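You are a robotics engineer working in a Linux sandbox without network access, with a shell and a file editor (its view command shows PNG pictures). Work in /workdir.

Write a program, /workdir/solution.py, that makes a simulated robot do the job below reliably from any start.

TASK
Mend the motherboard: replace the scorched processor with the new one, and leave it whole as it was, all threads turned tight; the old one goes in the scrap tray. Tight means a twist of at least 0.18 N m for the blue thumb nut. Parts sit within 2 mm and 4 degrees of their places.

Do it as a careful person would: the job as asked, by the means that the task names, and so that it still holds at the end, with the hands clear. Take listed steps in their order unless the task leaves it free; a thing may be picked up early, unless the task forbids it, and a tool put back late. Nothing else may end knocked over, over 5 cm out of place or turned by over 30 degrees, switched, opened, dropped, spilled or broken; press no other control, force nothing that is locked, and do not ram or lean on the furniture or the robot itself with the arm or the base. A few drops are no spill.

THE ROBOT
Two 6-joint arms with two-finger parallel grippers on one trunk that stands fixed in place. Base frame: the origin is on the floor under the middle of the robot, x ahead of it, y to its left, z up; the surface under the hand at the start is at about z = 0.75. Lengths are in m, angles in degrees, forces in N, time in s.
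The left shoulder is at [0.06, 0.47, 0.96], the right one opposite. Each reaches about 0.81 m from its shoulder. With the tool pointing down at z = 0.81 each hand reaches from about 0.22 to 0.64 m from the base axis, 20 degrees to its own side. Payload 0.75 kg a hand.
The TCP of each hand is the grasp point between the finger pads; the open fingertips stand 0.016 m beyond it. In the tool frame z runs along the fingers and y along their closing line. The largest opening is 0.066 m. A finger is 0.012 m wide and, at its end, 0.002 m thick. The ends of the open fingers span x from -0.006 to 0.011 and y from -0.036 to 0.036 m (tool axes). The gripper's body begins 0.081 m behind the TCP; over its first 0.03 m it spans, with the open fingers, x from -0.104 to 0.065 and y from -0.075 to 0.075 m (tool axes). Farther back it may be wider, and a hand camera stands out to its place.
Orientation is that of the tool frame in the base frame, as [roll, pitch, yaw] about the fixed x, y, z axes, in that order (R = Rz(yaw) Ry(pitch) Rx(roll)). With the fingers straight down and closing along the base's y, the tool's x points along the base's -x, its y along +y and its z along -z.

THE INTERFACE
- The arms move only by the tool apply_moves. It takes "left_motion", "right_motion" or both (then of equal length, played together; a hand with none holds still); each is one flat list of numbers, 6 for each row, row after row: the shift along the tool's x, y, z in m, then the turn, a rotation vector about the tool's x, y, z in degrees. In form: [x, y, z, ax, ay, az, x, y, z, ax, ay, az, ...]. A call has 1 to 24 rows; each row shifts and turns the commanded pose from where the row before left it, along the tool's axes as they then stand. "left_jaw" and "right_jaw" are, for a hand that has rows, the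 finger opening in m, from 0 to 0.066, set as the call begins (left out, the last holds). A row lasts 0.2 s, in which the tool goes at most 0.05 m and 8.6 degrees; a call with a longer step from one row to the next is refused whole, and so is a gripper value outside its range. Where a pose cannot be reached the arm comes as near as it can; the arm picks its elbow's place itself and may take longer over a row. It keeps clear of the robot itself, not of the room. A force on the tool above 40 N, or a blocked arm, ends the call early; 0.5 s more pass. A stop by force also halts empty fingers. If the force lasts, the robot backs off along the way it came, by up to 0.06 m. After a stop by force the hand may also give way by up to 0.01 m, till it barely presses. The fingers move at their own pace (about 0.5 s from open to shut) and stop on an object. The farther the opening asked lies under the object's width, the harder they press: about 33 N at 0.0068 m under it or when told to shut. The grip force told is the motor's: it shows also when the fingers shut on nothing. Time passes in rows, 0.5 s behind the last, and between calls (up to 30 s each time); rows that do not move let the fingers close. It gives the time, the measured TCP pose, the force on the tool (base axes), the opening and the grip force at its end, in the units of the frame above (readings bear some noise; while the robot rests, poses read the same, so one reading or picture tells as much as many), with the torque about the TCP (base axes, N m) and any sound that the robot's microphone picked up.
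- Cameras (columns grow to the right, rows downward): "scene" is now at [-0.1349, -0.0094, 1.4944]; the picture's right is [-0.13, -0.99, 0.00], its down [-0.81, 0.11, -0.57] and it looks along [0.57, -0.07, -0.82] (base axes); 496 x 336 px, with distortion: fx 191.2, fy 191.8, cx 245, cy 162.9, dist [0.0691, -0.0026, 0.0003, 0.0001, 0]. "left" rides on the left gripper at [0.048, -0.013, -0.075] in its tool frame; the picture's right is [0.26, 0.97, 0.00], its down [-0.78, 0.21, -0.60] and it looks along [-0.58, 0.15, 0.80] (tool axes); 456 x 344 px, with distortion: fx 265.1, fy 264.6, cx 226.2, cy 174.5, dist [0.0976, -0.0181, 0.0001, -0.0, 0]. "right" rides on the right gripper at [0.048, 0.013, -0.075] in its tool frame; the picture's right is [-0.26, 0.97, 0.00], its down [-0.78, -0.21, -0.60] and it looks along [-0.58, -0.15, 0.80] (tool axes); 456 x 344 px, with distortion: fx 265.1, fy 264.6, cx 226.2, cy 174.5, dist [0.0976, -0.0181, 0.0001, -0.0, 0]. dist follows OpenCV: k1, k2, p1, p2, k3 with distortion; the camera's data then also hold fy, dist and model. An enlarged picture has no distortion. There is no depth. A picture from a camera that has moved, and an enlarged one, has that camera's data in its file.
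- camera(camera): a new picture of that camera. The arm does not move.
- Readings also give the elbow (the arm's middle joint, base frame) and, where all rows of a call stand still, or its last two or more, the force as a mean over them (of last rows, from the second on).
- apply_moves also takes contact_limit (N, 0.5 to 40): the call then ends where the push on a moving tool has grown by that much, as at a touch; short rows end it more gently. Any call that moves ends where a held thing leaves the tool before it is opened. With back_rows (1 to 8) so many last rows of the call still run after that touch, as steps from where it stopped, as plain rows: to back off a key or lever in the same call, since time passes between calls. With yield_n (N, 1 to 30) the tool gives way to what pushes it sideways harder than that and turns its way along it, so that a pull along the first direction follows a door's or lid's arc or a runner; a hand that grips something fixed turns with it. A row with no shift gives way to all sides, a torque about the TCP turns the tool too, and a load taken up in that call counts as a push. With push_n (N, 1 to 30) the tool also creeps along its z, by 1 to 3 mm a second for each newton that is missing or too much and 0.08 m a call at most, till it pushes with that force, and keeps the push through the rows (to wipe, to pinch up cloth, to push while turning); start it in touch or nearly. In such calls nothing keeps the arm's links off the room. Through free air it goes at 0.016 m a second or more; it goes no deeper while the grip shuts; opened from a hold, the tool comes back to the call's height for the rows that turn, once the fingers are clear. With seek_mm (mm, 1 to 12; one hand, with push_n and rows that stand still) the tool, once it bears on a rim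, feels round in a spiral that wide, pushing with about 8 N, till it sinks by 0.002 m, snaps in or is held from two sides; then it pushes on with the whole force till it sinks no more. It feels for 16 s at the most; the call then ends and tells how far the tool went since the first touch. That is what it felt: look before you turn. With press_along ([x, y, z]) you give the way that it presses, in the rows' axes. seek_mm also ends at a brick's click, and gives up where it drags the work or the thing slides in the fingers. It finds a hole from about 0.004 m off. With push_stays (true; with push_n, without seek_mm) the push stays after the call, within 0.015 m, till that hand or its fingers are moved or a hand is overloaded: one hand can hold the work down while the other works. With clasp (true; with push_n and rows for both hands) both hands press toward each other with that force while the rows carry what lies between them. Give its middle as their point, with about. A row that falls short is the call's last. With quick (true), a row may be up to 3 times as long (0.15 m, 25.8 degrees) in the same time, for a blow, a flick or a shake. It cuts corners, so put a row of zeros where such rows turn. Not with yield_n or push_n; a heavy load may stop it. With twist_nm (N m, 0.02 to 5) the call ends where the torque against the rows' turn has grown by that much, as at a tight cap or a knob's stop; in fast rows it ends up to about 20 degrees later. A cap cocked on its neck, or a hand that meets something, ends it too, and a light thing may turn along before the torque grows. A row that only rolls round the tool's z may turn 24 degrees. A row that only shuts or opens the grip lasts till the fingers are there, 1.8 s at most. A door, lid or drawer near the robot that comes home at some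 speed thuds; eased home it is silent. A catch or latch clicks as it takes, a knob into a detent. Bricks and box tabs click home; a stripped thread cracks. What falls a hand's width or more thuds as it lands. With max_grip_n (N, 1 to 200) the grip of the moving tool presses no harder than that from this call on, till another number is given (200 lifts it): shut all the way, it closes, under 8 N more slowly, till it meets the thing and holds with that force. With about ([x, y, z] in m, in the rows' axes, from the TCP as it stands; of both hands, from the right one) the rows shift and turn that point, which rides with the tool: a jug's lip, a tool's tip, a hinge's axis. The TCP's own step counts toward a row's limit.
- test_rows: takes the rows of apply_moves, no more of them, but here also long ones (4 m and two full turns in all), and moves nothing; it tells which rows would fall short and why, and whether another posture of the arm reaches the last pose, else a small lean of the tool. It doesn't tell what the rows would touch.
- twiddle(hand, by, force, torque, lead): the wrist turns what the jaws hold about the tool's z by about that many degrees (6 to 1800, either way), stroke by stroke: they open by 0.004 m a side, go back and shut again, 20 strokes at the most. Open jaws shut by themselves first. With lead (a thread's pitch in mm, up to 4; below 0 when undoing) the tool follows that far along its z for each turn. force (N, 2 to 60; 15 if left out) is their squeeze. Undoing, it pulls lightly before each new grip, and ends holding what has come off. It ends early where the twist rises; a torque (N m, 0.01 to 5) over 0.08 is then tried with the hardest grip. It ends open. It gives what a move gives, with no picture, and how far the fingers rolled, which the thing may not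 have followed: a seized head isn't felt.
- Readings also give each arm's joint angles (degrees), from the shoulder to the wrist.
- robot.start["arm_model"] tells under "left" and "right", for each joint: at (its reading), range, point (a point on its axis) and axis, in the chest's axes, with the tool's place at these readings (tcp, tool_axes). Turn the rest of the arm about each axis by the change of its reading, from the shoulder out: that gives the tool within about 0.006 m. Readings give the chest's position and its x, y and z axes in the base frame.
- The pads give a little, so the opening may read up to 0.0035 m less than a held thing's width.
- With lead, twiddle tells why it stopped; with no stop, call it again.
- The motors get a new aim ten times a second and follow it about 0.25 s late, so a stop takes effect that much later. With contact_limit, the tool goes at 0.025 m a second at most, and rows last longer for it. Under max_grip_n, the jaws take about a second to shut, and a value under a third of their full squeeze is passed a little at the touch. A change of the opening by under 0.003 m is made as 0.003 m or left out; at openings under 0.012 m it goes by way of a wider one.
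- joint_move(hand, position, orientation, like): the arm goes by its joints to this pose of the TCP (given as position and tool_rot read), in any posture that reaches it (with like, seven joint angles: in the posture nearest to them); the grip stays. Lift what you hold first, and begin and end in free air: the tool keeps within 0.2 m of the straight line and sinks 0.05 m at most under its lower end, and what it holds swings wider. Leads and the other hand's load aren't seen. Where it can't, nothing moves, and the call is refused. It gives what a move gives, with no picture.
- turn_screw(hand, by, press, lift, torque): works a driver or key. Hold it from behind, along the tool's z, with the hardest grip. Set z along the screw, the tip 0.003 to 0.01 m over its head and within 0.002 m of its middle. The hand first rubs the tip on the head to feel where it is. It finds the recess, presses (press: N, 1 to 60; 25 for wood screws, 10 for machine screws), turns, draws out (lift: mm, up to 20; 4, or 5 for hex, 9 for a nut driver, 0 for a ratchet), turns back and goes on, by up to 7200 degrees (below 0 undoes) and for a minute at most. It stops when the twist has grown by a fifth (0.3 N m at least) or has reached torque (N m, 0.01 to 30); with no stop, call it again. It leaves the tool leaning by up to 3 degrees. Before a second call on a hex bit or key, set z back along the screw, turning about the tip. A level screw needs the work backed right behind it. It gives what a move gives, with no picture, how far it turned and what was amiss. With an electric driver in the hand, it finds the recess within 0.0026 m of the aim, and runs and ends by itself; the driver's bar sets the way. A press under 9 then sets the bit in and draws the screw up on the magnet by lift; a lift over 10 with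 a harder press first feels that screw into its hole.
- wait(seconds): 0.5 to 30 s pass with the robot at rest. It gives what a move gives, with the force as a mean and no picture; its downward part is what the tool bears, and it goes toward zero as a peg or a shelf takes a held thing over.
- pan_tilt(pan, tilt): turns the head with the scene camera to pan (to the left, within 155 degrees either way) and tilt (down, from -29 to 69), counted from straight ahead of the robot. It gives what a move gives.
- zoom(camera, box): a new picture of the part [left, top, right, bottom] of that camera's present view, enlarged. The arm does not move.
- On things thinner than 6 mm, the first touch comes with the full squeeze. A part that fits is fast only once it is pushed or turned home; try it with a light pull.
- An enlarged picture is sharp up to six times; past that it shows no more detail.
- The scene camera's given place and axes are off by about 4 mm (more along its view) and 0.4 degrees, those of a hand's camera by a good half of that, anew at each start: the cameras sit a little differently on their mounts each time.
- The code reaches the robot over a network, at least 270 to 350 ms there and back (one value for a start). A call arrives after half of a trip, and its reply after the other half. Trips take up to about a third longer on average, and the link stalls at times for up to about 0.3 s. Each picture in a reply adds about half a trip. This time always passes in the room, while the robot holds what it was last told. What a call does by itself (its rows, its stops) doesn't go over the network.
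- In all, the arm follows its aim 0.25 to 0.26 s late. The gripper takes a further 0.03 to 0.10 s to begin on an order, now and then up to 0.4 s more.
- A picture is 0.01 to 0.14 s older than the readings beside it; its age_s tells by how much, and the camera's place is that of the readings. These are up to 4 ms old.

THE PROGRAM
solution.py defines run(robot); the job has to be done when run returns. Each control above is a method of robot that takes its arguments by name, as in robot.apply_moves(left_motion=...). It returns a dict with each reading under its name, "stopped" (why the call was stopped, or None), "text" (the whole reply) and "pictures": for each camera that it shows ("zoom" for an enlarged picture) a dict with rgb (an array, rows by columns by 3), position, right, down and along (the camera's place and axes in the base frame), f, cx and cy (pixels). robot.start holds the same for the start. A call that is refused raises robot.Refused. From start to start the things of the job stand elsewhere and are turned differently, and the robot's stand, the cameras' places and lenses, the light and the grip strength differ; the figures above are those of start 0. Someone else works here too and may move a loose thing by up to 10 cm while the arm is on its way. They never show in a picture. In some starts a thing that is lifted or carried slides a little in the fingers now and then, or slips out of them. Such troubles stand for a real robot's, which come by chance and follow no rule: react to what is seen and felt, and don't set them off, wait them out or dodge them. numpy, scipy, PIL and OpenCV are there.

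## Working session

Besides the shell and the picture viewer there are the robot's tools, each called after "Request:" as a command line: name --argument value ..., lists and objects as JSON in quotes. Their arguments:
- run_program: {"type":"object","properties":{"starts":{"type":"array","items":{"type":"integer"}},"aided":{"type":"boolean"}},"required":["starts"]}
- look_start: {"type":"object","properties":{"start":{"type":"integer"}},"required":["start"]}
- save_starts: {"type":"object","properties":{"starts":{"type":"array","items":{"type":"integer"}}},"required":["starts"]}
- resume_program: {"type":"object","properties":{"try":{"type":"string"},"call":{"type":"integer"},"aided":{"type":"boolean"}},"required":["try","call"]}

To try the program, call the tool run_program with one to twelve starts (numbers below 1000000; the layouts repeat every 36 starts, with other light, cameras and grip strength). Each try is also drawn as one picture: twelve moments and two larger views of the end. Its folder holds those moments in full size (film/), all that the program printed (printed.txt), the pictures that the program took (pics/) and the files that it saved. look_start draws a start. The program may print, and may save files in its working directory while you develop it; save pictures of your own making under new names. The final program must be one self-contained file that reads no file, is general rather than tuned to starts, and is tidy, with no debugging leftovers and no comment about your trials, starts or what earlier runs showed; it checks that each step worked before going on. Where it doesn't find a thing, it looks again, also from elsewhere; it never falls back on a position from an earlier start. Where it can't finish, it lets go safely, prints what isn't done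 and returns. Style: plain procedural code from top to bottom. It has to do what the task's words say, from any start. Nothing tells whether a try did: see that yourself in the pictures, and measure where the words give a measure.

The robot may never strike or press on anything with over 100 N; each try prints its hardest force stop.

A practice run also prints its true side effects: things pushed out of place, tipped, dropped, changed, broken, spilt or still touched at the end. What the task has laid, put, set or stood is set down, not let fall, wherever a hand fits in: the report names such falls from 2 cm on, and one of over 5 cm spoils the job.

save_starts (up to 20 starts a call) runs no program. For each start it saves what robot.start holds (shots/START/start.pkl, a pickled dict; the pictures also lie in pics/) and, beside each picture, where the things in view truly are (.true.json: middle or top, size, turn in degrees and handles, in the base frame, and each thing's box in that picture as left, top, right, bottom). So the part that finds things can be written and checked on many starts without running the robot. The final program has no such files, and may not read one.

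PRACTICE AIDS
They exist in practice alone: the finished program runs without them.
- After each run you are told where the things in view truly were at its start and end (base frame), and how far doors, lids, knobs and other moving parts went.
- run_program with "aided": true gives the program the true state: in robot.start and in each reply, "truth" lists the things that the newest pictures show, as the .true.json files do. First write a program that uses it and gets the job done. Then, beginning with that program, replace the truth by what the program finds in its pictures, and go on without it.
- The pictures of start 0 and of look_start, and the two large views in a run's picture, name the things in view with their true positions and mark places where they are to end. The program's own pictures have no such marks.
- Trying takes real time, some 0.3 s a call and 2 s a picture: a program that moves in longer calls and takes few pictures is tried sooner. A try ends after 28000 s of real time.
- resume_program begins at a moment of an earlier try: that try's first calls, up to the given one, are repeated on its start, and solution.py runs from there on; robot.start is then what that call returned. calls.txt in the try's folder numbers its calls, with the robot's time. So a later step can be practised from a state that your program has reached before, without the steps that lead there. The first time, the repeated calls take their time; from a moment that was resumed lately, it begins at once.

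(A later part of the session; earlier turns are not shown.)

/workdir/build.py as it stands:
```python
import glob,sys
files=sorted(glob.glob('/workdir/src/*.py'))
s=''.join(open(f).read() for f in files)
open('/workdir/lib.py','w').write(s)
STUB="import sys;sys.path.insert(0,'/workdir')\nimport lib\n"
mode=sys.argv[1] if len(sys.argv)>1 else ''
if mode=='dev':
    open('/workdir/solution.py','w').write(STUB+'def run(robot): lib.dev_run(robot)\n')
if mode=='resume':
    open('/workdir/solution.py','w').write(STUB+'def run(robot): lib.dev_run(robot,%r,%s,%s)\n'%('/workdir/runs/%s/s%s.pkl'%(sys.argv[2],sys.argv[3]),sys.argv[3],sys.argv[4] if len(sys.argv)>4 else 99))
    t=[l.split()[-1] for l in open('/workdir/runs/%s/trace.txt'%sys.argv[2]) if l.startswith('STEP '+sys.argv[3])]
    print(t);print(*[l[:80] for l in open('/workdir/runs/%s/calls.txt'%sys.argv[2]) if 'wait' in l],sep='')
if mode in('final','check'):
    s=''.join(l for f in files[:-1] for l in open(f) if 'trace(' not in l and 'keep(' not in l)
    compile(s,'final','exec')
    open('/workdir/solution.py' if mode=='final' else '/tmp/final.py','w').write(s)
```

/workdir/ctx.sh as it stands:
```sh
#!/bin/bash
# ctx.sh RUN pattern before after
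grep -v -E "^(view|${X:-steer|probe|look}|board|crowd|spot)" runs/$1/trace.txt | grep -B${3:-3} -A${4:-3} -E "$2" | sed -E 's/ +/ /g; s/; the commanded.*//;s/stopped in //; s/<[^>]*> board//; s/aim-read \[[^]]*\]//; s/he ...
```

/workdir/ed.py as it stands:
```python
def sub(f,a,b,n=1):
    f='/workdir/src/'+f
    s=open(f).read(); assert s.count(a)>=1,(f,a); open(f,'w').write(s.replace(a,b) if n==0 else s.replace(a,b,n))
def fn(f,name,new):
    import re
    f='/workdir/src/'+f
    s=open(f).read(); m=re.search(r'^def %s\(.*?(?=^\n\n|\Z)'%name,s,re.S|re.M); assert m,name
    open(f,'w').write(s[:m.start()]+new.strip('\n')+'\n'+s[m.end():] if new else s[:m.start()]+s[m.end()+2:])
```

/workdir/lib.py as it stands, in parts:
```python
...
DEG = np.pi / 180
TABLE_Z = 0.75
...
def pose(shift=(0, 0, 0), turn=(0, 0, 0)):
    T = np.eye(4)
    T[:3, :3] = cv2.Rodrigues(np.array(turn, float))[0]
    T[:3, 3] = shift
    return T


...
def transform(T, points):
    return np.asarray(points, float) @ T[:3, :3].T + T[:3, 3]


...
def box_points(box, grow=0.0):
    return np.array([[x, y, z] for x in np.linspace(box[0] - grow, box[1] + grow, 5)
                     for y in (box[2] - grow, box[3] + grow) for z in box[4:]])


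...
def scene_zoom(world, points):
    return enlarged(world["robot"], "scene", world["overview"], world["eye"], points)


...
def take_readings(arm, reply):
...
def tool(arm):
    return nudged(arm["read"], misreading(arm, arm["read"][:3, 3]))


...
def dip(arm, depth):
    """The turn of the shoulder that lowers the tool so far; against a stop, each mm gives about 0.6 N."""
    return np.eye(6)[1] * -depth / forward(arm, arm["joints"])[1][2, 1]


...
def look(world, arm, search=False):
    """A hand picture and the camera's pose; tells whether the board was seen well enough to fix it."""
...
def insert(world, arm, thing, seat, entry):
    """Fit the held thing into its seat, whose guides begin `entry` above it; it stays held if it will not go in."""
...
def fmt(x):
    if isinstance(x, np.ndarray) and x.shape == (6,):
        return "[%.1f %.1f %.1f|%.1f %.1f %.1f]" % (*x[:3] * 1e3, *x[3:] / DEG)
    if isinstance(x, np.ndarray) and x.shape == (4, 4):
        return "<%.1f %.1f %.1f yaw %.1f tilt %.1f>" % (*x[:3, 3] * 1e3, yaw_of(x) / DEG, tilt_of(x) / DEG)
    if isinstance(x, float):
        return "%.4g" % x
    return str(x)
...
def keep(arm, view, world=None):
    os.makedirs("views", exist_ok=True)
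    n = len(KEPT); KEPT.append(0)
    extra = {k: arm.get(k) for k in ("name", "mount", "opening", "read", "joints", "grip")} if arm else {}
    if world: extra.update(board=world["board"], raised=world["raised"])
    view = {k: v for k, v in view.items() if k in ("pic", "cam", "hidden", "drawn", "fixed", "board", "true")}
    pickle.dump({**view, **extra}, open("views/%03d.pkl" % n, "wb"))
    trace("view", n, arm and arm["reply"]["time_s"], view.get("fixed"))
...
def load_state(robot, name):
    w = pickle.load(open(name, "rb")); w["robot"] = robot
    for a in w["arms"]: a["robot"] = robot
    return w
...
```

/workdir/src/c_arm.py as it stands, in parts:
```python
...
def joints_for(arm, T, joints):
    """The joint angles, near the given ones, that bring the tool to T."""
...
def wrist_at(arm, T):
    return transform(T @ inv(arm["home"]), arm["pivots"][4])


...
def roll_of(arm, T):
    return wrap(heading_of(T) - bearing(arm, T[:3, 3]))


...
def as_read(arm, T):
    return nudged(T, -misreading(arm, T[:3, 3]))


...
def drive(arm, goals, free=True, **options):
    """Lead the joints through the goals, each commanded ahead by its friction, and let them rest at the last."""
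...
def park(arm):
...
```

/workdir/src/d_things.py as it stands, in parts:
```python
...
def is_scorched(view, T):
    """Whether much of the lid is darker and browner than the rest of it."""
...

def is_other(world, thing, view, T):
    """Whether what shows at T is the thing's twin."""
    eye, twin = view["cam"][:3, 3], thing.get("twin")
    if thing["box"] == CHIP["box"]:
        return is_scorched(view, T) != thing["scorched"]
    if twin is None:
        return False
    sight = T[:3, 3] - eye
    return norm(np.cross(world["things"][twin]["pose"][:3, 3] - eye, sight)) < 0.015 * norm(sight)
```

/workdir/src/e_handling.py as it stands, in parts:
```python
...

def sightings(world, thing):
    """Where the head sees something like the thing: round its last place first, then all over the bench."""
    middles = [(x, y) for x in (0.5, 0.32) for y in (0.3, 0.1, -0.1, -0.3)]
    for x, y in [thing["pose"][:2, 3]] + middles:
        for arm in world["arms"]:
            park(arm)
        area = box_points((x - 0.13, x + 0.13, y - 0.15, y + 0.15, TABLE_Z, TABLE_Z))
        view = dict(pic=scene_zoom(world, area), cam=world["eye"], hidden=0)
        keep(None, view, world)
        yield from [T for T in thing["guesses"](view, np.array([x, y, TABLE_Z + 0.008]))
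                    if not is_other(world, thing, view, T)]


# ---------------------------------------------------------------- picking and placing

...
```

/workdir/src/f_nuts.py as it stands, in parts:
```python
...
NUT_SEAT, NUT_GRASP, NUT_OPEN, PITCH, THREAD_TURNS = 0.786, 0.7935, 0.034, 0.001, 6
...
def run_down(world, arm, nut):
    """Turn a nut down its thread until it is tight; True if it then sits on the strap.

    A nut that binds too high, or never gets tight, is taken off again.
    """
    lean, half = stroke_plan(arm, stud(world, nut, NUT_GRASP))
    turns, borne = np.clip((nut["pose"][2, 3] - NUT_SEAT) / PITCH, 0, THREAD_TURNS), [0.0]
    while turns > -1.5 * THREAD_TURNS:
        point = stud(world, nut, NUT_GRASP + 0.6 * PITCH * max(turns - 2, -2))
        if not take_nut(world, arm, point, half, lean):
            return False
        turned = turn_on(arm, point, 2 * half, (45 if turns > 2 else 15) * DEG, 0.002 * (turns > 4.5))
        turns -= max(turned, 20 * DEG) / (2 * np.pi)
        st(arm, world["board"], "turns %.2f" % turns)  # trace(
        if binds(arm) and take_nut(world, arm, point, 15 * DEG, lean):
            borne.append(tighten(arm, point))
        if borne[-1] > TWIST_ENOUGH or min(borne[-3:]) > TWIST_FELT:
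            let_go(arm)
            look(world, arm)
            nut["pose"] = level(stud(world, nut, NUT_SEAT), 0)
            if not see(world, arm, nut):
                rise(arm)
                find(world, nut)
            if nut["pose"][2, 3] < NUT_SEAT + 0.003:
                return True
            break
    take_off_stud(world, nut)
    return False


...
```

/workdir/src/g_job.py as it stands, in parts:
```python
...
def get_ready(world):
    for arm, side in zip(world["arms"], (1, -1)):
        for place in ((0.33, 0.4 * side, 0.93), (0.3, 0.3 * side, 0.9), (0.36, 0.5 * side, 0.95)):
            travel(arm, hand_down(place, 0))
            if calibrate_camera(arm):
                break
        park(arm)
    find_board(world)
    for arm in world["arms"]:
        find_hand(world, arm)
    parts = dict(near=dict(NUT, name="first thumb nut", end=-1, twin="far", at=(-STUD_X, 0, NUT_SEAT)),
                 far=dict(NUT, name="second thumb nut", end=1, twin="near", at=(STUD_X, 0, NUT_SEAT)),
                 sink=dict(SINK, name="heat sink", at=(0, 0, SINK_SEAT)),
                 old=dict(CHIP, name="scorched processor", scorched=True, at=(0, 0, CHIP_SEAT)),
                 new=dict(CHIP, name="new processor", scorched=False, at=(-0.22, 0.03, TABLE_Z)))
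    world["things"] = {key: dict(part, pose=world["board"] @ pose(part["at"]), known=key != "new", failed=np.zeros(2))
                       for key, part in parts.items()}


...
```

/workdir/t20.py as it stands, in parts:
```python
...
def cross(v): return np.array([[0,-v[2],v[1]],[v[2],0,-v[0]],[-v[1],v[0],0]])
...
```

View /workdir/pics/m1.png

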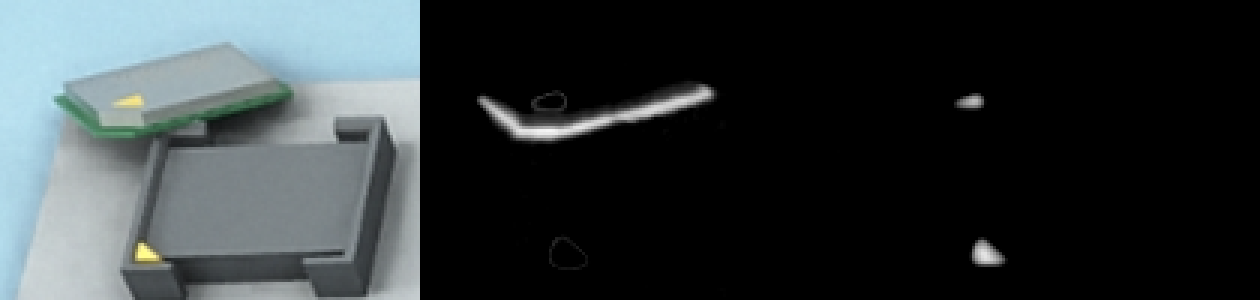

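```bash
cd /workdir && cat > e.py <<'EOF'
from ed import sub, fn
fn('d_things.py','is_other','''
def is_twin(world, thing, view, T):
    """Whether the thing's twin is known to lie where T shows in the view."""
    eye, twin = view["cam"][:3, 3], world["things"].get(thing.get("twin"))
    sight = (T[:3, 3] - eye) / norm(T[:3, 3] - eye)
    return twin is not None and twin["known"] and norm(np.cross(twin["pose"][:3, 3] - eye, sight)) < 0.015


def is_other(world, thing, view, T):
    """Whether the part that fits at T is another one of the thing's kind."""
    if "scorched" in thing:
        return is_scorched(view, T) != thing["scorched"]
    return is_twin(world, thing, view, T)
''')
fn('e_handling.py','sightings','''
def sightings(world, thing):
    """Poses at which to seek the thing: where the head sees something like it, then all over the bench."""
    middles = [(x, y) for x in (0.5, 0.32) for y in (0.3, 0.1, -0.1, -0.3)]
    for x, y in [thing["pose"][:2, 3]] + middles:
        for arm in world["arms"]:
            park(arm)
        area = box_points((x - 0.13, x + 0.13, y - 0.15, y + 0.15, TABLE_Z, TABLE_Z))
        view = dict(pic=scene_zoom(world, area), cam=world["eye"], hidden=0)
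        keep(None, view, world)
        yield from [T for T in thing["guesses"](view, np.array([x, y, TABLE_Z + 0.008]))
                    if not is_twin(world, thing, view, T)]
    yield from [pose((x, y, TABLE_Z)) for y in np.linspace(0.33, -0.33, 7) for x in (0.45, 0.31)]
''')
sub('g_job.py','scorched=True, at','scorched=True, twin="new", at')
sub('g_job.py','scorched=False, at','scorched=False, twin="old", at')
EOF
python3 e.py; python3 build.py resume 040_start118 4; X="probe" W=170 ./ctx.sh 040_start114 "NOTE" 9 8 | head -90
```

```text
['639.4']
1 1.2 s wait
17 27.3 s wait
34 57.4 s wait
205 426.8 s wait
249 496.0 s wait
330 639.4 s wait

felt [ 0.08 -0.1 ]
 turns 2.95 t 1221 [-65.54 0.63 794.4 ]  roll 52 F [7.8, 12.2, 2.3] [-0.38, 0.28, -0.18] 0.0248 32.8 
look 83 [-0.2 0.1 0.1|-0.0 -0.1 -0.1]
steer [-1.1 0.0 -1.2|-0.5 1.1 0.2] [ 0.8 0.58 -0.83] 1228
steer [-0.3 1.6 2.9|0.3 -0.0 0.1] [ 1.69 0. -0.86] 1230
steer [0.5 0.4 0.7|-0.1 -0.2 -0.1] [ 0.07 -0.44 0.2 ] 1231
 shut t 1232 [-66.02 -0.48 793.37]  roll -56 F [3.6, 3.3, -0.5] [0.13, 0.16, -0.03] 0.0248 33.2 
felt [0.08 0.01]
 turns 2.73 t 1238 [-65.68 0.3 793.64]  roll 52 F [3.1, 2.1, 0.5] [-0.4, 0.04, -0.08] 0.0248 33.4 
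 NOTE 1241 row 8 (right hand): the arm was blocked (hand on something outside)
look 137 [5.2 2.2 0.6|0.3 -0.2 -1.9]
steer [0.3 0.6 3.2|0.3 -0.3 0.1] [ 0.26 0.16 -0.25] 1253
steer [1.5 1.8 3.4|0.6 -0.5 -0.3] [ 0.76 -1.59 0.47] 1254
steer [0.1 0.1 1.8|0.1 -0.2 0.0] [-0.01 0.28 0.11] 1256
look 158 [-0.1 -1.4 -1.4|0.0 0.1 -0.0]
steer [0.3 0.1 -0.5|-0.1 -0.1 -0.0] [-0.07 -0.4 -0.1 ] 1259
 shut t 1260 [-66.88 -0.56 794.4 ]  roll -58 F [16.1, 13.3, 0.5] [-0.29, 0.18, 0.14] 0.0248 33.1 
felt [0.04 0.04]
--
felt [-0.01 0.02 -0. 0. -0.06]
 turns 1.63 t 1328 [-65.55 1.36 794.36]  roll 50 F [1.8, 2.3, 0.4] [-0.31, 0.12, -0.13] 0.0248 32.9 
look 90 [-0.0 0.4 0.3|-0.0 -0.0 0.1]
steer [1.0 0.5 2.8|-0.7 0.8 0.0] [-0.22 -0.31 -0.22] 1335
steer [-0.5 0.5 0.1|-0.8 1.4 -0.1] [0.89 0.06 0.13] 1336
steer [0.7 0.7 0.3|0.1 -0.2 0.2] [ 0.36 -1.02 -1.23] 1338
 shut t 1340 [-65.42 0.2 793.21]  roll -59 F [9.6, 7.9, -0.2] [-0.29, 0.23, 0.1] 0.0241 32.7 
felt [ 0.01 0.01 -0.03 0. -0.05]
 turns 1.41 t 1351 [-65.39 -0.2 793.09]  roll 49 F [5.9, 5.8, 0.5] [-0.44, 0.2, -0.14] 0.0241 32.7 
 NOTE 1354 row 8 (right hand): the arm was blocked (hand on something outside)
look 117 [11.0 2.9 0.4|0.3 -0.1 -4.0]
steer [0.1 0.8 1.1|0.1 -0.0 0.1] [ 0.7 -0.27 -0.83] 1366
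look 176 [0.0 0.3 -0.9|0.1 0.1 -0.2]
steer [1.8 2.2 2.9|0.4 -0.5 0.2] [ 1.11 -1.98 -2.06] 1369
steer [0.2 0.8 3.2|-0.0 0.3 0.1] [ 0.55 0.29 -0.67] 1370
steer [1.9 1.2 3.4|-0.1 -0.2 0.0] [-0.03 -1.34 -0.7 ] 1372
 shut t 1374 [-65.07 0. 790.02]  roll -64 F [-6.1, -3.9, 0.1] [0.1, -0.05, -0.06] 0.0248 32.6 
felt [0.02 0.04 0.61]
```

```bash
cd /workdir && grep -E " 12(3[2-9]|4[0-9])\.[0-9] s" runs/040_start114/calls.txt | cut -c1-300; grep -E "NOTE" runs/040_start114/trace.txt; ls runs/040_start114 ; X="probe" W=170 ./ctx.sh 040_start114 "NOTE 135" 0 75 | grep -v -E "^steer" | tail -45
```

```text
611 1232.5 s apply_moves
612 1235.4 s apply_moves
613 1238.5 s apply_moves
614 1240.9 s apply_moves
615 1243.8 s apply_moves
616 1244.8 s joint_move
617 1247.9 s apply_moves
618 1248.9 s apply_moves
619 1249.3 s camera
  NOTE 1241 stopped in row 8 (right hand): the arm was blocked (hand on something outside); the commanded pose is now the measured one
  NOTE 1354 stopped in row 8 (right hand): the arm was blocked (hand on something outside); the commanded pose is now the measured one
calls.txt
film
film.png
pics
printed.txt
s0.pkl
s1.pkl
s2.pkl
s3.pkl
s4.pkl
s5.pkl
s6.pkl
s7.pkl
solution.py
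trace.txt
views
 shut t 1388 [-67.24 -0.9 792.96]  roll -34 F [-5.7, -3.8, 0.1] [0.29, -0.14, -0.05] 0.0245 32.8 
twists [ 0.04 0.01 -0.01 0.07 -0.04 -0.03 0. -0.07 0. -0.04 -0.03 -0.03 -0.03 -0.04 0.01 -0.01]
look 95 [1.2 -0.1 0.1|-0.1 -0.0 0.1]
 shut t 1414 [-66.37 0. 792.72]  roll -63 F [-3.2, -1.4, -0.9] [0.23, 0.11, -0.03] 0.0245 33.1 
felt [ 0.1 0.02 0.03 -0.04 -0.01]
 turns 1.07 t 1425 [-65.94 1.21 792.2 ]  roll 46 F [9.3, 12.9, -0.7] [-0.4, 0.1, -0.09] 0.0245 32.9 
look 103 [1.4 0.1 -0.1|-0.1 0.1 -0.7]
 shut t 1434 [-66.49 -0.04 794.44]  roll -64 F [-10.9, -8.1, 0.1] [0.31, -0.2, -0.11] 0.0248 32.8 
felt [-0.02 0.07 0.04 -0.01 -0.08]
 turns 0.86 t 1445 [-65.6 1.77 793.7 ]  roll 45 F [9.6, 12.8, 0.9] [-0.34, 0.09, -0.15] 0.0248 32.5 
look 96 [0.0 0.1 -0.2|-0.1 0.1 -0.1]
 shut t 1456 [-66.63 0.14 792.14]  roll -64 F [11.5, 9.8, -0.6] [-0.29, 0.05, 0.11] 0.0245 33.3 
felt [ 0.09 -0.01 0.01 0.01 0.15]
 turns 0.64 t 1468 [-65.72 1.43 791.64]  roll 47 F [-5.6, -9.2, -0.3] [-0.09, -0.36, 0.12] 0.0245 32.8 
look 90 [-0.4 -0.3 0.3|-0.0 0.0 0.1]
 shut t 1478 [-67.17 -0.58 793.53]  roll -65 F [-8.2, -7.3, 0.5] [0.32, -0.17, -0.13] 0.0245 32.6 
felt [-0.06 -0.02 0.05 -0.01 0.05]
 turns 0.42 t 1489 [-65.67 1.88 793.01]  roll 47 F [0.7, 0.4, -0.8] [-0.03, -0.09, 0.04] 0.0245 33.3 
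look 100 [0.2 0.0 -0.1|-0.0 0.0 -0.0]
 shut t 1500 [-66.39 -0.31 791.68]  roll -64 F [-2.7, -2.2, -0.3] [0.34, -0.25, -0.09] 0.0248 33.1 
felt [ 0.1 0.07 0.05 0.13 -0.02]
 turns 0.20 t 1512 [-65.59 1.43 791.27]  roll 46 F [8.1, 11.6, -0.3] [-0.31, 0.16, -0.08] 0.0248 32.9 
look 97 [0.3 0.6 0.0|-0.0 -0.1 0.1]
 shut t 1522 [-65.88 0.22 791.31]  roll -64 F [4.4, 4.6, 0.3] [-0.04, 0.13, 0.06] 0.0245 32.8 
felt [ 0.09 0.01 0.02 0.02 -0.02]
 turns -0.02 t 1534 [-65.76 0.6 790.98]  roll 46 F [2.1, 2.2, -0.3] [-0.19, -0.05, -0.06] 0.0245 32.9 
look 98 [-0.1 -0.5 0.1|-0.0 0.0 -0.1]
 shut t 1542 [-66.09 -0.14 794.16]  roll -64 F [2.1, 1.3, 0.5] [-0.22, 0.27, 0.16] 0.0248 32.8 
felt [ 0. -0.01 -0.01 0.03 -0.06]
 turns -0.24 t 1553 [-65.4 0.86 793.55]  roll 46 F [5.7, 6.2, 0.5] [-0.37, 0.17, -0.13] 0.0248 33 
look 89 [-0.5 -0.2 -0.3|-0.0 0.1 -0.1]
 shut t 1561 [-66.43 -0.75 791.72]  roll -64 F [11.2, 9.4, 0.2] [-0.19, 0.17, 0.09] 0.0248 32.6 
felt [0.06 0.02 0.08 0.16 0.36]
 turns -0.45 t 1572 [-65.14 1.13 791.82]  roll 44 F [-5.3, -9.5, 0.2] [0.1, -0.24, 0.39] 0.0248 33.1 
look 119 [-0.1 1.0 0.2|0.4 -0.3 -0.0]
 shut t 1582 [-65.6 -1.25 790.86]  roll -35 F [-5.0, -5.1, -0.6] [0.1, -0.43, -0.2] 0.0248 32.7 
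twists [0.29 0.15 0.17 0.09 0.27 0.26 0.32 0.25 0.43 0.46]
look 112 [-0.3 -0.0 0.2|0.4 -0.1 0.3]
see first  0.85  <-66.5 -0.6 785.8 yaw 100.1 tilt 1.0> hand [ 2.59 -0.81 4.14]
search_board 0.7139 <476.3 -79.0 0.0 yaw -92.9 tilt 0.0>
look 203 [-0.6 -2.5 0.3|-0.2 0.2 -0.1]
see second  0.9625  <152.0 -38.3 751.4 yaw 122.5 tilt 3.2> hand [-19.7 3.14 96.54]
PICK second  right 0 1.18
see second  0.9125  <151.9 -38.8 751.6 yaw 122.5 tilt 1.5> hand [ 0.87 0.03 37.62]
see second  0.925  <151.6 -38.8 751.7 yaw 122.5 tilt 1.6> hand [ 0.32 -0.53 28. ]
```

```bash
cd /workdir && cat > solution.py <<'EOF'
import sys;sys.path.insert(0,'/workdir')
from lib import *
def run(robot):
    print(robot.start["text"])
    w=load_state(robot,'/workdir/runs/040_start114/s6.pkl')
    a=w["arms"][1];take_readings(a,robot.start)
    print(fmt(inv(w["board"])@tool(a)))
    p=scene_zoom(w,transform(w["board"],box_points((-0.12,0.02,-0.05,0.05,0.78,0.82))))
    v=look(w,a)
    print(v["fixed"],fmt(inv(w["board"])@tool(a)))
    cv2.imwrite('/workdir/pics/m1.png',cv2.resize(np.hstack([p["rgb"][:330],v["pic"]["rgb"][:330]])[...,::-1],None,fx=1.5,fy=1.5))
EOF
```

```text
(no output)
```

Request:
resume_program --try "040_start114" --call 614

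```text
start 114: the program ran to its end; ended at 1242 s after 2 calls; force stops 0; side effects: none; picture: runs/041_start114/film.png
truly, at the start (base frame, m): returned motherboard middle [0.485, -0.069, 0.772], turned -100.0 degrees; new processor middle [0.446, 0.247, 0.759], turned -81.0 degrees; heat sink middle [0.49, -0.07, 0.797], turned -100.0 degrees; blue thumb nut middle [0.501, -0.005, 0.794], turned -100.0 degrees; blue thumb nut middle [0.478, -0.135, 0.794], turned -100.0 degrees; scrap tray top [0.517, -0.32, 0.754], turned -103.0 degrees; scrap tray middle [0.517, -0.32, 0.761], turned -103.0 degrees; processor holder middle [0.46, 0.187, 0.76], turned -103.0 degrees
truly, at the end (base frame, m): returned motherboard middle [0.481, -0.071, 0.772], turned -98.0 degrees; new processor middle [0.486, -0.071, 0.777], turned -98.0 degrees; heat sink middle [0.485, -0.072, 0.797], turned -98.0 degrees; blue thumb nut middle [0.495, -0.006, 0.797], turned 109.0 degrees; blue thumb nut middle [0.432, -0.224, 0.757], turned -32.0 degrees; scorched processor middle [0.513, -0.322, 0.756], turned 18.0 degrees; scrap tray top [0.517, -0.32, 0.754], turned -103.0 degrees; processor holder middle [0.46, 0.187, 0.76], turned -103.0 degrees; processor change leaflet middle [0.744, -0.034, 0.883], turned -88.0 degrees; scrap tray middle [0.517, -0.32, 0.761], turned -103.0 degrees
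time_s: 1240.9
left_position: [0.2579, 0.5527, 1.0453]
left_tool_rot: [177.5, -2.6, 178.3]
left_ft_force: [-0.3, 0.0, -0.5]
left_ft_torque: [-0.02, -0.03, -0.01]
left_grip_width: 0.0659
left_grip_force: 0.1
left_joint angles: [-19.6, -26.4, 0.0, 118.5, -3.3, 89.5, -21.3]
left_elbow: [-0.0161, 0.4429, 1.2549]
right_position: [0.4892, -0.0082, 0.8119]
right_tool_rot: [175.9, 23.4, -157.8]
right_ft_force: [-11.5, -13.7, 0.5]
right_ft_torque: [0.22, -0.04, 0.05]
right_grip_width: 0.0338
right_grip_force: 0.1
right_joint angles: [49.2, 51.6, 0.0, 58.9, -9.0, 47.1, 30.9]
right_elbow: [0.2379, -0.2639, 1.1001]
right joints allow a turn about the tool's z of: [140.0, -200.0]
chest position: [0.0001, -0.0003, 0.9599]
chest axes: [[1.0, 0.0, 0.0], [0.0, 1.0, 0.0], [0.0, 0.0, 1.0]]
head pan, tilt: [0.0, 51.9]
stops so far: 1
stopped in row 8 (right hand): the arm was blocked (hand on something outside); the commanded pose is now the measured one
<-63.7 -9.7 797.9 yaw 142.5 tilt 155.7>
True <-68.1 -5.5 797.5 yaw 142.0 tilt 155.2>
```

View /workdir/pics/m1.png

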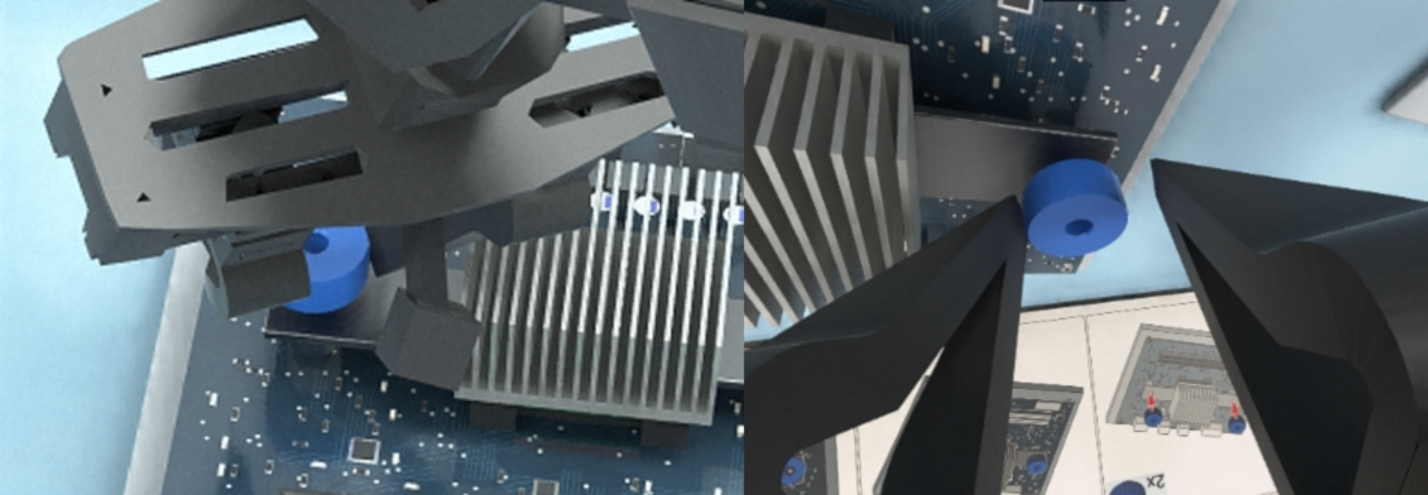

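```bash
cd /workdir && cat > e.py <<'EOF'
from ed import sub, fn
fn('f_nuts.py','swing','''
def swing(arm, axis, angle, press=0.0, jaw=None):
    """Turn the hand about the upright through `axis`, by the wrist alone unless it leans; returns how far.

    With jaw, the fingers open first, and a leaning hand centres itself and lifts clear of the heat sink on the way.
    """
    pivot, start, before = as_read(arm, pose(axis)), arm["read"][:3, 3], roll_of(arm, tool(arm))
    way = wrist_at(arm, arm["read"]) - pivot[:3, 3]
    lean = np.arccos(min(way @ pivot[:3, 2] / norm(way), 1))
    way, step = (pivot[:3, 2], 8 * DEG) if lean > 2.5 * DEG else (way / norm(way), 23 * DEG)
    count, goals = int(abs(angle) / step) + 1, [arm["joints"]] * (3 if jaw else 1)
    for share in np.arange(1, count + 1) / count:
        T = pose(pivot[:3, 3], way * angle * share) @ pose(-pivot[:3, 3]) @ arm["read"]
        if jaw and lean > 2.5 * DEG:
            lift = (0.004 + 0.014 * lean * min(5 - 5 * share, 1)) * min(5 * share, 1)
            T[:3, 3] = start + share * (pivot[:3, 3] - start) + [0, 0, lift]
        goals.append(joints_for(arm, T, goals[-1]))
    drive(arm, [q + dip(arm, press) for q in goals], free=False, quick=True, jaw=jaw)
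    return roll_of(arm, tool(arm)) - before
''')
EOF
python3 e.py; python3 build.py resume 040_start118 4 5 >/dev/null; grep -h "^twists" runs/040*/trace.txt | sed -E 's/ +/ /g'
```

```text
twists [ 0.04 0.01 -0.01 0.07 -0.04 -0.03 0. -0.07 0. -0.04 -0.03 -0.03 -0.03 -0.04 0.01 -0.01]
twists [0.29 0.15 0.17 0.09 0.27 0.26 0.32 0.25 0.43 0.46]
twists [0.15 0.16 0.14 0.17 0.28 0.28 0.37 0.39]
twists [ 0.25 0.25 0.18 0.18 0.11 0.06 0.08 -0. 0.14 0.11 0.22 0.28 0.28 0.34 0.32 0.32]
twists [0.15 0.21 0.22 0.26 0.31 0.44 0.38]
twists [0.08 0.15 0.09 0.14 0.29 0.4 0.3 0.45 0.49]
twists [0.19 0.18 0.13 0.17 0.28 0.29 0.39 0.42]
twists [0.27 0.31 0.36 0.4 ]
twists [0.14 0.15 0.2 0.24 0.28 0.36 0.33 0.37 0.4 ]
twists [0.22 0.13 0.15 0.14 0.28 0.32 0.32 0.4 0.42]
twists [0.16 0.08 0.22 0.25 0.28 0.4 0.42]
twists [0.15 0.13 0.14 0.23 0.22 0.39 0.36]
twists [0.19 0.11 0.16 0.14 0.27 0.29 0.35 0.42]
twists [ 0.18 0.25 0.31 0.31 0.31 0.33 0.3 0.29 0.26 0.19 0.15 0.18 0.08 0.09 -0.02 0.01]
twists [0.23 0.2 0.24 0.26 0.29 0.38 0.38]
twists [0.13 0.22 0.13 0.15 0.26 0.27 0.36 0.4 ]
twists [0.21 0.26 0.24 0.29 0.27 0.34 0.37]
twists [0.13 0.03 0.11 0.18 0.26 0.31 0.35 0.38]
twists [0.22 0.34 0.36]
twists [108.7 249.6 236.3|15.8 22.0 20.7]
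twists [0.31 0.35 0.38]
twists [0.28 0.36 0.39]
twists [0.19 0.12 0.15 0.2 0.27 0.36 0.37]
```

Request:
resume_program --try "040_start118" --call 330

```text
start 118: the program ran to its end; ended at 854 s after 135 calls; force stops 0; side effects: none; picture: runs/042_start118/film.png
truly, at the start (base frame, m): returned motherboard middle [0.389, 0.099, 0.772], turned -73.0 degrees; new processor middle [0.551, 0.366, 0.765], turned -55.0 degrees; heat sink middle [0.394, 0.101, 0.797], turned -73.0 degrees; blue thumb nut middle [0.374, 0.164, 0.794], turned -73.0 degrees; blue thumb nut middle [0.413, 0.038, 0.794], turned -73.0 degrees; scrap tray top [0.566, -0.133, 0.754], turned -99.0 degrees; scrap tray middle [0.566, -0.133, 0.761], turned -99.0 degrees; processor holder middle [0.506, 0.337, 0.76], turned -88.0 degrees
truly, at the end (base frame, m): returned motherboard middle [0.389, 0.099, 0.772], turned -73.0 degrees; heat sink middle [0.393, 0.101, 0.797], turned -73.0 degrees; blue thumb nut middle [0.337, 0.257, 0.757], turned 15.0 degrees; blue thumb nut middle [0.513, 0.237, 0.757], turned 27.0 degrees; scorched processor middle [0.565, -0.133, 0.756], turned 34.0 degrees; scrap tray top [0.566, -0.133, 0.754], turned -99.0 degrees; processor holder middle [0.506, 0.337, 0.76], turned -88.0 degrees
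```

```bash
cd /workdir && for r in runs/03[78]* runs/040*; do grep -A5 "^twists" $r/trace.txt | grep "^see" | sed -E 's/.*board <([^ ]+) ([^ ]+) ([^ ]+).*/\3/' | tr '\n' ' '; done; echo; for r in runs/038* runs/040*; do grep -B1 "^twists" $r/trace.txt | grep "shut" | sed -E 's/.*t [0-9.]+ \[ *([^ ]+) +([^ ]+) +([^] ]+) *\] aim.*/\3/' | tr '\n' ' '; done
```

```text
786.6 786.7 787.1 786.6 786.9 786.7 787.2 786.6 786.2 786.7 786.6 786.9 786.6 786.0 787.3 786.5 786.5 786.8 785.9 787.0 787.0 785.9 787.2 785.9 786.8 786.6 786.7 786.9 787.1 787.2 786.8 787.4 786.8 787.4 787.1 786.7 786.8 786.7 786.9 786.9 787.1 787.0 786.0 786.9 785.8 787.0 786.3 787.2 786.9 786.9 786.8 786.7 786.8 787.1 786.6 787.0 786.2 787.2 787.0 786.7 787.2 785.9 787.1 786.8 786.6 787.3 
792.92 794.46 791.4 791.69 793.29 792.49 793.83 792.69 794.28 793.43 794.04 792.67 794.09 794.32 793.36 791.72 792.71 794.2 792.37 794.63 793.18 793.21 792.96 790.86 791.86 790.71 791.56 792.25 792.34 791.61 793.62 792.77 792.71 791.87 792.58 792.91 793.45 793.38 791.23 793.73 794.09 792.53 792.88 791.58 791.71 
```

```bash
cd /workdir && cat > e.py <<'EOF'
from ed import sub, fn
sub('f_nuts.py','NUT_GRASP + 0.6 * PITCH * max(turns - 2, -2))','NUT_GRASP + 0.6 * PITCH * max(turns - 2, -2) + 0.004 * abs(lean))')
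sub('f_nuts.py','NUT_SEAT + 0.003:','NUT_SEAT + 0.0025:')
EOF
python3 e.py; python3 build.py dev
```

```text
(no output)
```

Request:
run_program --starts '[146,155,156,165,167,169,144,147,150,154,159,168]'

```text
start 146: the program ran to its end; ended at 1779 s after 904 calls; force stops 0; side effects: none; picture: runs/043_start146/film.png
truly, at the start (base frame, m): returned motherboard middle [0.445, 0.105, 0.772], turned -60.0 degrees; new processor middle [0.465, 0.374, 0.759], turned 102.0 degrees; heat sink middle [0.449, 0.108, 0.797], turned -60.0 degrees; blue thumb nut middle [0.416, 0.165, 0.794], turned -60.0 degrees; blue thumb nut middle [0.483, 0.051, 0.794], turned -60.0 degrees; scrap tray top [0.541, -0.119, 0.754], turned -88.0 degrees; processor holder middle [0.484, 0.317, 0.76], turned -87.0 degrees; scrap tray middle [0.541, -0.119, 0.761], turned -88.0 degrees
truly, at the end (base frame, m): returned motherboard middle [0.443, 0.107, 0.772], turned -60.0 degrees; heat sink middle [0.448, 0.108, 0.797], turned -60.0 degrees; blue thumb nut middle [0.414, 0.166, 0.794], turned 145.0 degrees; blue thumb nut middle [0.481, 0.052, 0.794], turned -135.0 degrees; scorched processor middle [0.542, -0.122, 0.756], turned 35.0 degrees; scrap tray top [0.541, -0.119, 0.754], turned -88.0 degrees

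start 155: the program ran to its end; ended at 2181 s after 1094 calls; force stops 0; side effects: none; picture: runs/043_start155/film.png
truly, at the start (base frame, m): returned motherboard middle [0.529, -0.114, 0.772], turned -81.0 degrees; new processor middle [0.481, 0.084, 0.759], turned 130.0 degrees; heat sink middle [0.534, -0.114, 0.797], turned -81.0 degrees; blue thumb nut middle [0.524, -0.048, 0.794], turned -81.0 degrees; blue thumb nut middle [0.544, -0.179, 0.794], turned -81.0 degrees; scrap tray top [0.577, -0.345, 0.754], turned -104.0 degrees; scrap tray middle [0.577, -0.345, 0.761], turned -104.0 degrees; processor holder middle [0.516, 0.091, 0.76], turned -73.0 degrees
truly, at the end (base frame, m): returned motherboard middle [0.528, -0.115, 0.772], turned -81.0 degrees; new processor middle [0.533, -0.114, 0.777], turned -81.0 degrees; heat sink middle [0.533, -0.115, 0.797], turned -81.0 degrees; blue thumb nut middle [0.523, -0.049, 0.794], turned 45.0 degrees; blue thumb nut middle [0.544, -0.179, 0.794], turned 127.0 degrees; scorched processor middle [0.574, -0.347, 0.756], turned 13.0 degrees; scrap tray top [0.577, -0.345, 0.754], turned -104.0 degrees

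start 156: the program ran to its end; ended at 1676 s after 815 calls; force stops 0; side effects: none; picture: runs/043_start156/film.png
truly, at the start (base frame, m): returned motherboard middle [0.424, 0.023, 0.772], turned -64.0 degrees; new processor middle [0.413, 0.195, 0.759], turned 100.0 degrees; heat sink middle [0.428, 0.025, 0.797], turned -64.0 degrees; blue thumb nut middle [0.4, 0.085, 0.794], turned -64.0 degrees; blue thumb nut middle [0.457, -0.034, 0.794], turned -64.0 degrees; scrap tray top [0.485, -0.212, 0.754], turned -72.0 degrees; processor holder middle [0.405, 0.247, 0.76], turned -83.0 degrees; scrap tray middle [0.485, -0.212, 0.761], turned -72.0 degrees; processor change leaflet middle [0.703, 0.002, 0.883], turned -96.0 degrees
truly, at the end (base frame, m): returned motherboard middle [0.423, 0.021, 0.772], turned -65.0 degrees; heat sink middle [0.428, 0.023, 0.797], turned -65.0 degrees; blue thumb nut middle [0.4, 0.083, 0.794], turned 140.0 degrees; blue thumb nut middle [0.456, -0.036, 0.794], turned 146.0 degrees; scorched processor middle [0.485, -0.211, 0.756], turned 32.0 degrees; scrap tray top [0.485, -0.212, 0.754], turned -72.0 degrees; processor holder middle [0.405, 0.247, 0.76], turned -83.0 degrees

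start 165: the program ran to its end; ended at 2205 s after 1068 calls; force stops 1, the hardest at 45 N; side effects: none; picture: runs/043_start165/film.png
truly, at the start (base frame, m): returned motherboard middle [0.495, 0.064, 0.772], turned -115.0 degrees; new processor middle [0.482, 0.314, 0.771], turned -169.0 degrees; heat sink middle [0.5, 0.062, 0.797], turned -115.0 degrees; blue thumb nut middle [0.528, 0.122, 0.794], turned -115.0 degrees; blue thumb nut middle [0.471, 0.003, 0.794], turned -115.0 degrees; scrap tray top [0.555, -0.202, 0.754], turned -103.0 degrees; scrap tray middle [0.555, -0.202, 0.761], turned -103.0 degrees; processor holder middle [0.485, 0.302, 0.76], turned -93.0 degrees
truly, at the end (base frame, m): returned motherboard middle [0.491, 0.068, 0.772], turned -115.0 degrees; heat sink middle [0.496, 0.067, 0.797], turned -115.0 degrees; blue thumb nut middle [0.524, 0.126, 0.794], turned 85.0 degrees; blue thumb nut middle [0.468, 0.006, 0.794], turned 97.0 degrees; scorched processor middle [0.552, -0.201, 0.756], turned 29.0 degrees; scrap tray top [0.555, -0.202, 0.754], turned -103.0 degrees

start 167: the program ran to its end; ended at 1526 s after 740 calls; force stops 0; side effects: none; picture: runs/043_start167/film.png
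truly, at the start (base frame, m): returned motherboard middle [0.43, 0.01, 0.772], turned -63.0 degrees; new processor middle [0.493, 0.208, 0.767], turned -80.0 degrees; heat sink middle [0.434, 0.012, 0.797], turned -63.0 degrees; blue thumb nut middle [0.404, 0.071, 0.794], turned -63.0 degrees; blue thumb nut middle [0.464, -0.046, 0.794], turned -63.0 degrees; scrap tray top [0.521, -0.213, 0.754], turned -95.0 degrees; scrap tray middle [0.521, -0.213, 0.761], turned -95.0 degrees; processor holder middle [0.488, 0.246, 0.76], turned -89.0 degrees
truly, at the end (base frame, m): returned motherboard middle [0.429, 0.009, 0.772], turned -64.0 degrees; heat sink middle [0.433, 0.011, 0.797], turned -64.0 degrees; blue thumb nut middle [0.404, 0.07, 0.794], turned 135.0 degrees; blue thumb nut middle [0.463, -0.048, 0.794], turned -168.0 degrees; scorched processor middle [0.518, -0.214, 0.756], turned 28.0 degrees; scrap tray top [0.521, -0.213, 0.754], turned -95.0 degrees

start 169: the program ran to its end; ended at 1874 s after 924 calls; force stops 0; side effects: none; picture: runs/043_start169/film.png
truly, at the start (base frame, m): returned motherboard middle [0.468, -0.04, 0.772], turned -85.0 degrees; new processor middle [0.495, 0.14, 0.772], turned -102.0 degrees; heat sink middle [0.473, -0.039, 0.797], turned -85.0 degrees; blue thumb nut middle [0.467, 0.027, 0.794], turned -85.0 degrees; blue thumb nut middle [0.48, -0.105, 0.794], turned -85.0 degrees; scrap tray top [0.555, -0.26, 0.754], turned -85.0 degrees; processor holder middle [0.494, 0.163, 0.76], turned -102.0 degrees; scrap tray middle [0.555, -0.26, 0.761], turned -85.0 degrees
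truly, at the end (base frame, m): returned motherboard middle [0.467, -0.039, 0.772], turned -85.0 degrees; heat sink middle [0.473, -0.038, 0.797], turned -85.0 degrees; blue thumb nut middle [0.466, 0.027, 0.794], turned 100.0 degrees; blue thumb nut middle [0.478, -0.104, 0.794], turned 138.0 degrees; scorched processor middle [0.552, -0.257, 0.756], turned 21.0 degrees; scrap tray top [0.555, -0.26, 0.754], turned -85.0 degrees

start 144: the program ran to its end; ended at 1378 s after 714 calls; force stops 0; side effects: none; picture: runs/043_start144/film.png
truly, at the start (base frame, m): returned motherboard middle [0.435, -0.051, 0.772], turned -58.0 degrees; new processor middle [0.455, 0.238, 0.759], turned -51.0 degrees; heat sink middle [0.439, -0.048, 0.797], turned -58.0 degrees; blue thumb nut middle [0.404, 0.007, 0.794], turned -58.0 degrees; blue thumb nut middle [0.474, -0.104, 0.794], turned -58.0 degrees; scrap tray top [0.539, -0.32, 0.754], turned -92.0 degrees; processor holder middle [0.488, 0.194, 0.76], turned -88.0 degrees; scrap tray middle [0.539, -0.32, 0.761], turned -92.0 degrees; processor change leaflet middle [0.757, -0.037, 0.883], turned -75.0 degrees
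truly, at the end (base frame, m): returned motherboard middle [0.434, -0.051, 0.772], turned -58.0 degrees; heat sink middle [0.438, -0.049, 0.797], turned -58.0 degrees; blue thumb nut middle [0.403, 0.007, 0.794], turned 119.0 degrees; blue thumb nut middle [0.474, -0.104, 0.794], turned 144.0 degrees; scorched processor middle [0.533, -0.321, 0.756], turned 17.0 degrees; scrap tray top [0.539, -0.32, 0.754], turned -92.0 degrees

start 147: the program ran to its end; ended at 1275 s after 656 calls; force stops 0; side effects: none; picture: runs/043_start147/film.png
truly, at the start (base frame, m): returned motherboard middle [0.374, -0.033, 0.772], turned -78.0 degrees; new processor middle [0.352, 0.175, 0.759], turned 90.0 degrees; heat sink middle [0.379, -0.031, 0.797], turned -78.0 degrees; blue thumb nut middle [0.365, 0.033, 0.794], turned -78.0 degrees; blue thumb nut middle [0.392, -0.096, 0.794], turned -78.0 degrees; scrap tray top [0.411, -0.261, 0.754], turned -63.0 degrees; scrap tray middle [0.411, -0.261, 0.761], turned -63.0 degrees; processor holder middle [0.401, 0.2, 0.76], turned -95.0 degrees; processor change leaflet middle [0.665, -0.128, 0.883], turned -79.0 degrees
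truly, at the end (base frame, m): returned motherboard middle [0.373, -0.033, 0.772], turned -78.0 degrees; heat sink middle [0.378, -0.032, 0.797], turned -78.0 degrees; blue thumb nut middle [0.364, 0.033, 0.794], turned 130.0 degrees; blue thumb nut middle [0.392, -0.096, 0.794], turned 144.0 degrees; scorched processor middle [0.402, -0.26, 0.756], turned 30.0 degrees; scrap tray top [0.411, -0.261, 0.754], turned -63.0 degrees; folded yellow t-shirt middle [0.577, -0.576, 0.779], turned -89.0 degrees; scrap tray middle [0.411, -0.261, 0.761], turned -63.0 degrees; yellow t-shirt middle [0.612, 0.53, 0.793], its own corners (two of the hem, then the upper outer ends) [[0.49, 0.541, 0.756], [0.628, 0.547, 0.755], [0.503, 0.431, 0.758], [0.533, 0.597, 0.755]], the middle of its top edge [0.745, 0.506, 0.763], 13% lying open; folded yellow t-shirt middle [0.595, -0.583, 0.759], turned -91.0 degrees

start 150: the program ran to its end; ended at 1880 s after 921 calls; force stops 0; side effects: none; picture: runs/043_start150/film.png
truly, at the start (base frame, m): returned motherboard middle [0.485, -0.069, 0.772], turned -100.0 degrees; new processor middle [0.446, 0.247, 0.759], turned -81.0 degrees; heat sink middle [0.49, -0.07, 0.797], turned -100.0 degrees; blue thumb nut middle [0.501, -0.005, 0.794], turned -100.0 degrees; blue thumb nut middle [0.478, -0.135, 0.794], turned -100.0 degrees; scrap tray top [0.517, -0.32, 0.754], turned -103.0 degrees; processor holder middle [0.46, 0.187, 0.76], turned -103.0 degrees; scrap tray middle [0.517, -0.32, 0.761], turned -103.0 degrees
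truly, at the end (base frame, m): returned motherboard middle [0.485, -0.069, 0.772], turned -100.0 degrees; new processor middle [0.49, -0.07, 0.777], turned -100.0 degrees; heat sink middle [0.489, -0.071, 0.797], turned -100.0 degrees; blue thumb nut middle [0.501, -0.005, 0.794], turned -4.0 degrees; blue thumb nut middle [0.478, -0.135, 0.794], turned 104.0 degrees; scorched processor middle [0.514, -0.321, 0.756], turned 18.0 degrees; scrap tray top [0.517, -0.32, 0.754], turned -103.0 degrees

start 154: the program ran to its end; ended at 1344 s after 696 calls; force stops 0; side effects: none; picture: runs/043_start154/film.png
truly, at the start (base frame, m): returned motherboard middle [0.389, 0.099, 0.772], turned -73.0 degrees; new processor middle [0.551, 0.366, 0.765], turned -55.0 degrees; heat sink middle [0.394, 0.101, 0.797], turned -73.0 degrees; blue thumb nut middle [0.374, 0.164, 0.794], turned -73.0 degrees; blue thumb nut middle [0.413, 0.038, 0.794], turned -73.0 degrees; scrap tray top [0.566, -0.133, 0.754], turned -99.0 degrees; processor holder middle [0.506, 0.337, 0.76], turned -88.0 degrees; scrap tray middle [0.566, -0.133, 0.761], turned -99.0 degrees; processor change leaflet middle [0.776, 0.199, 0.883], turned -80.0 degrees
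truly, at the end (base frame, m): returned motherboard middle [0.389, 0.099, 0.772], turned -73.0 degrees; heat sink middle [0.394, 0.101, 0.797], turned -73.0 degrees; blue thumb nut middle [0.374, 0.164, 0.794], turned 144.0 degrees; blue thumb nut middle [0.413, 0.038, 0.794], turned 106.0 degrees; scorched processor middle [0.564, -0.133, 0.756], turned 33.0 degrees; scrap tray top [0.566, -0.133, 0.754], turned -99.0 degrees; processor holder middle [0.503, 0.338, 0.76], turned -86.0 degrees

start 159: the program ran to its end; ended at 1315 s after 676 calls; force stops 0; side effects: none; picture: runs/043_start159/film.png
truly, at the start (base frame, m): returned motherboard middle [0.395, 0.018, 0.772], turned -98.0 degrees; new processor middle [0.486, 0.191, 0.762], turned 59.0 degrees; heat sink middle [0.4, 0.017, 0.797], turned -98.0 degrees; blue thumb nut middle [0.41, 0.083, 0.794], turned -98.0 degrees; blue thumb nut middle [0.391, -0.048, 0.794], turned -98.0 degrees; scrap tray top [0.486, -0.248, 0.754], turned -82.0 degrees; scrap tray middle [0.486, -0.248, 0.761], turned -82.0 degrees; processor holder middle [0.45, 0.239, 0.76], turned -86.0 degrees; processor change leaflet middle [0.698, 0.116, 0.883], turned -107.0 degrees
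truly, at the end (base frame, m): returned motherboard middle [0.395, 0.018, 0.772], turned -98.0 degrees; new processor middle [0.4, 0.018, 0.777], turned -98.0 degrees; heat sink middle [0.399, 0.018, 0.797], turned -98.0 degrees; blue thumb nut middle [0.409, 0.083, 0.794], turned 90.0 degrees; blue thumb nut middle [0.391, -0.048, 0.794], turned 117.0 degrees; scorched processor middle [0.483, -0.249, 0.756], turned 26.0 degrees; scrap tray top [0.486, -0.248, 0.754], turned -82.0 degrees

start 168: the program ran to its end; ended at 1249 s after 664 calls; force stops 0; side effects: none; picture: runs/043_start168/film.png
truly, at the start (base frame, m): returned motherboard middle [0.42, 0.135, 0.772], turned -69.0 degrees; new processor middle [0.41, 0.312, 0.766], turned -78.0 degrees; heat sink middle [0.425, 0.136, 0.797], turned -69.0 degrees; blue thumb nut middle [0.401, 0.198, 0.794], turned -69.0 degrees; blue thumb nut middle [0.449, 0.075, 0.794], turned -69.0 degrees; scrap tray top [0.471, -0.12, 0.754], turned -129.0 degrees; scrap tray middle [0.471, -0.12, 0.761], turned -129.0 degrees; processor holder middle [0.407, 0.353, 0.76], turned -73.0 degrees; processor change leaflet middle [0.724, 0.085, 0.883], turned -90.0 degrees
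truly, at the end (base frame, m): returned motherboard middle [0.42, 0.135, 0.772], turned -69.0 degrees; heat sink middle [0.426, 0.136, 0.797], turned -69.0 degrees; blue thumb nut middle [0.401, 0.198, 0.794], turned 146.0 degrees; blue thumb nut middle [0.448, 0.075, 0.794], turned 125.0 degrees; scorched processor middle [0.466, -0.122, 0.756], turned 40.0 degrees; scrap tray top [0.471, -0.12, 0.754], turned -129.0 degrees; processor holder middle [0.407, 0.353, 0.76], turned -73.0 degrees
```

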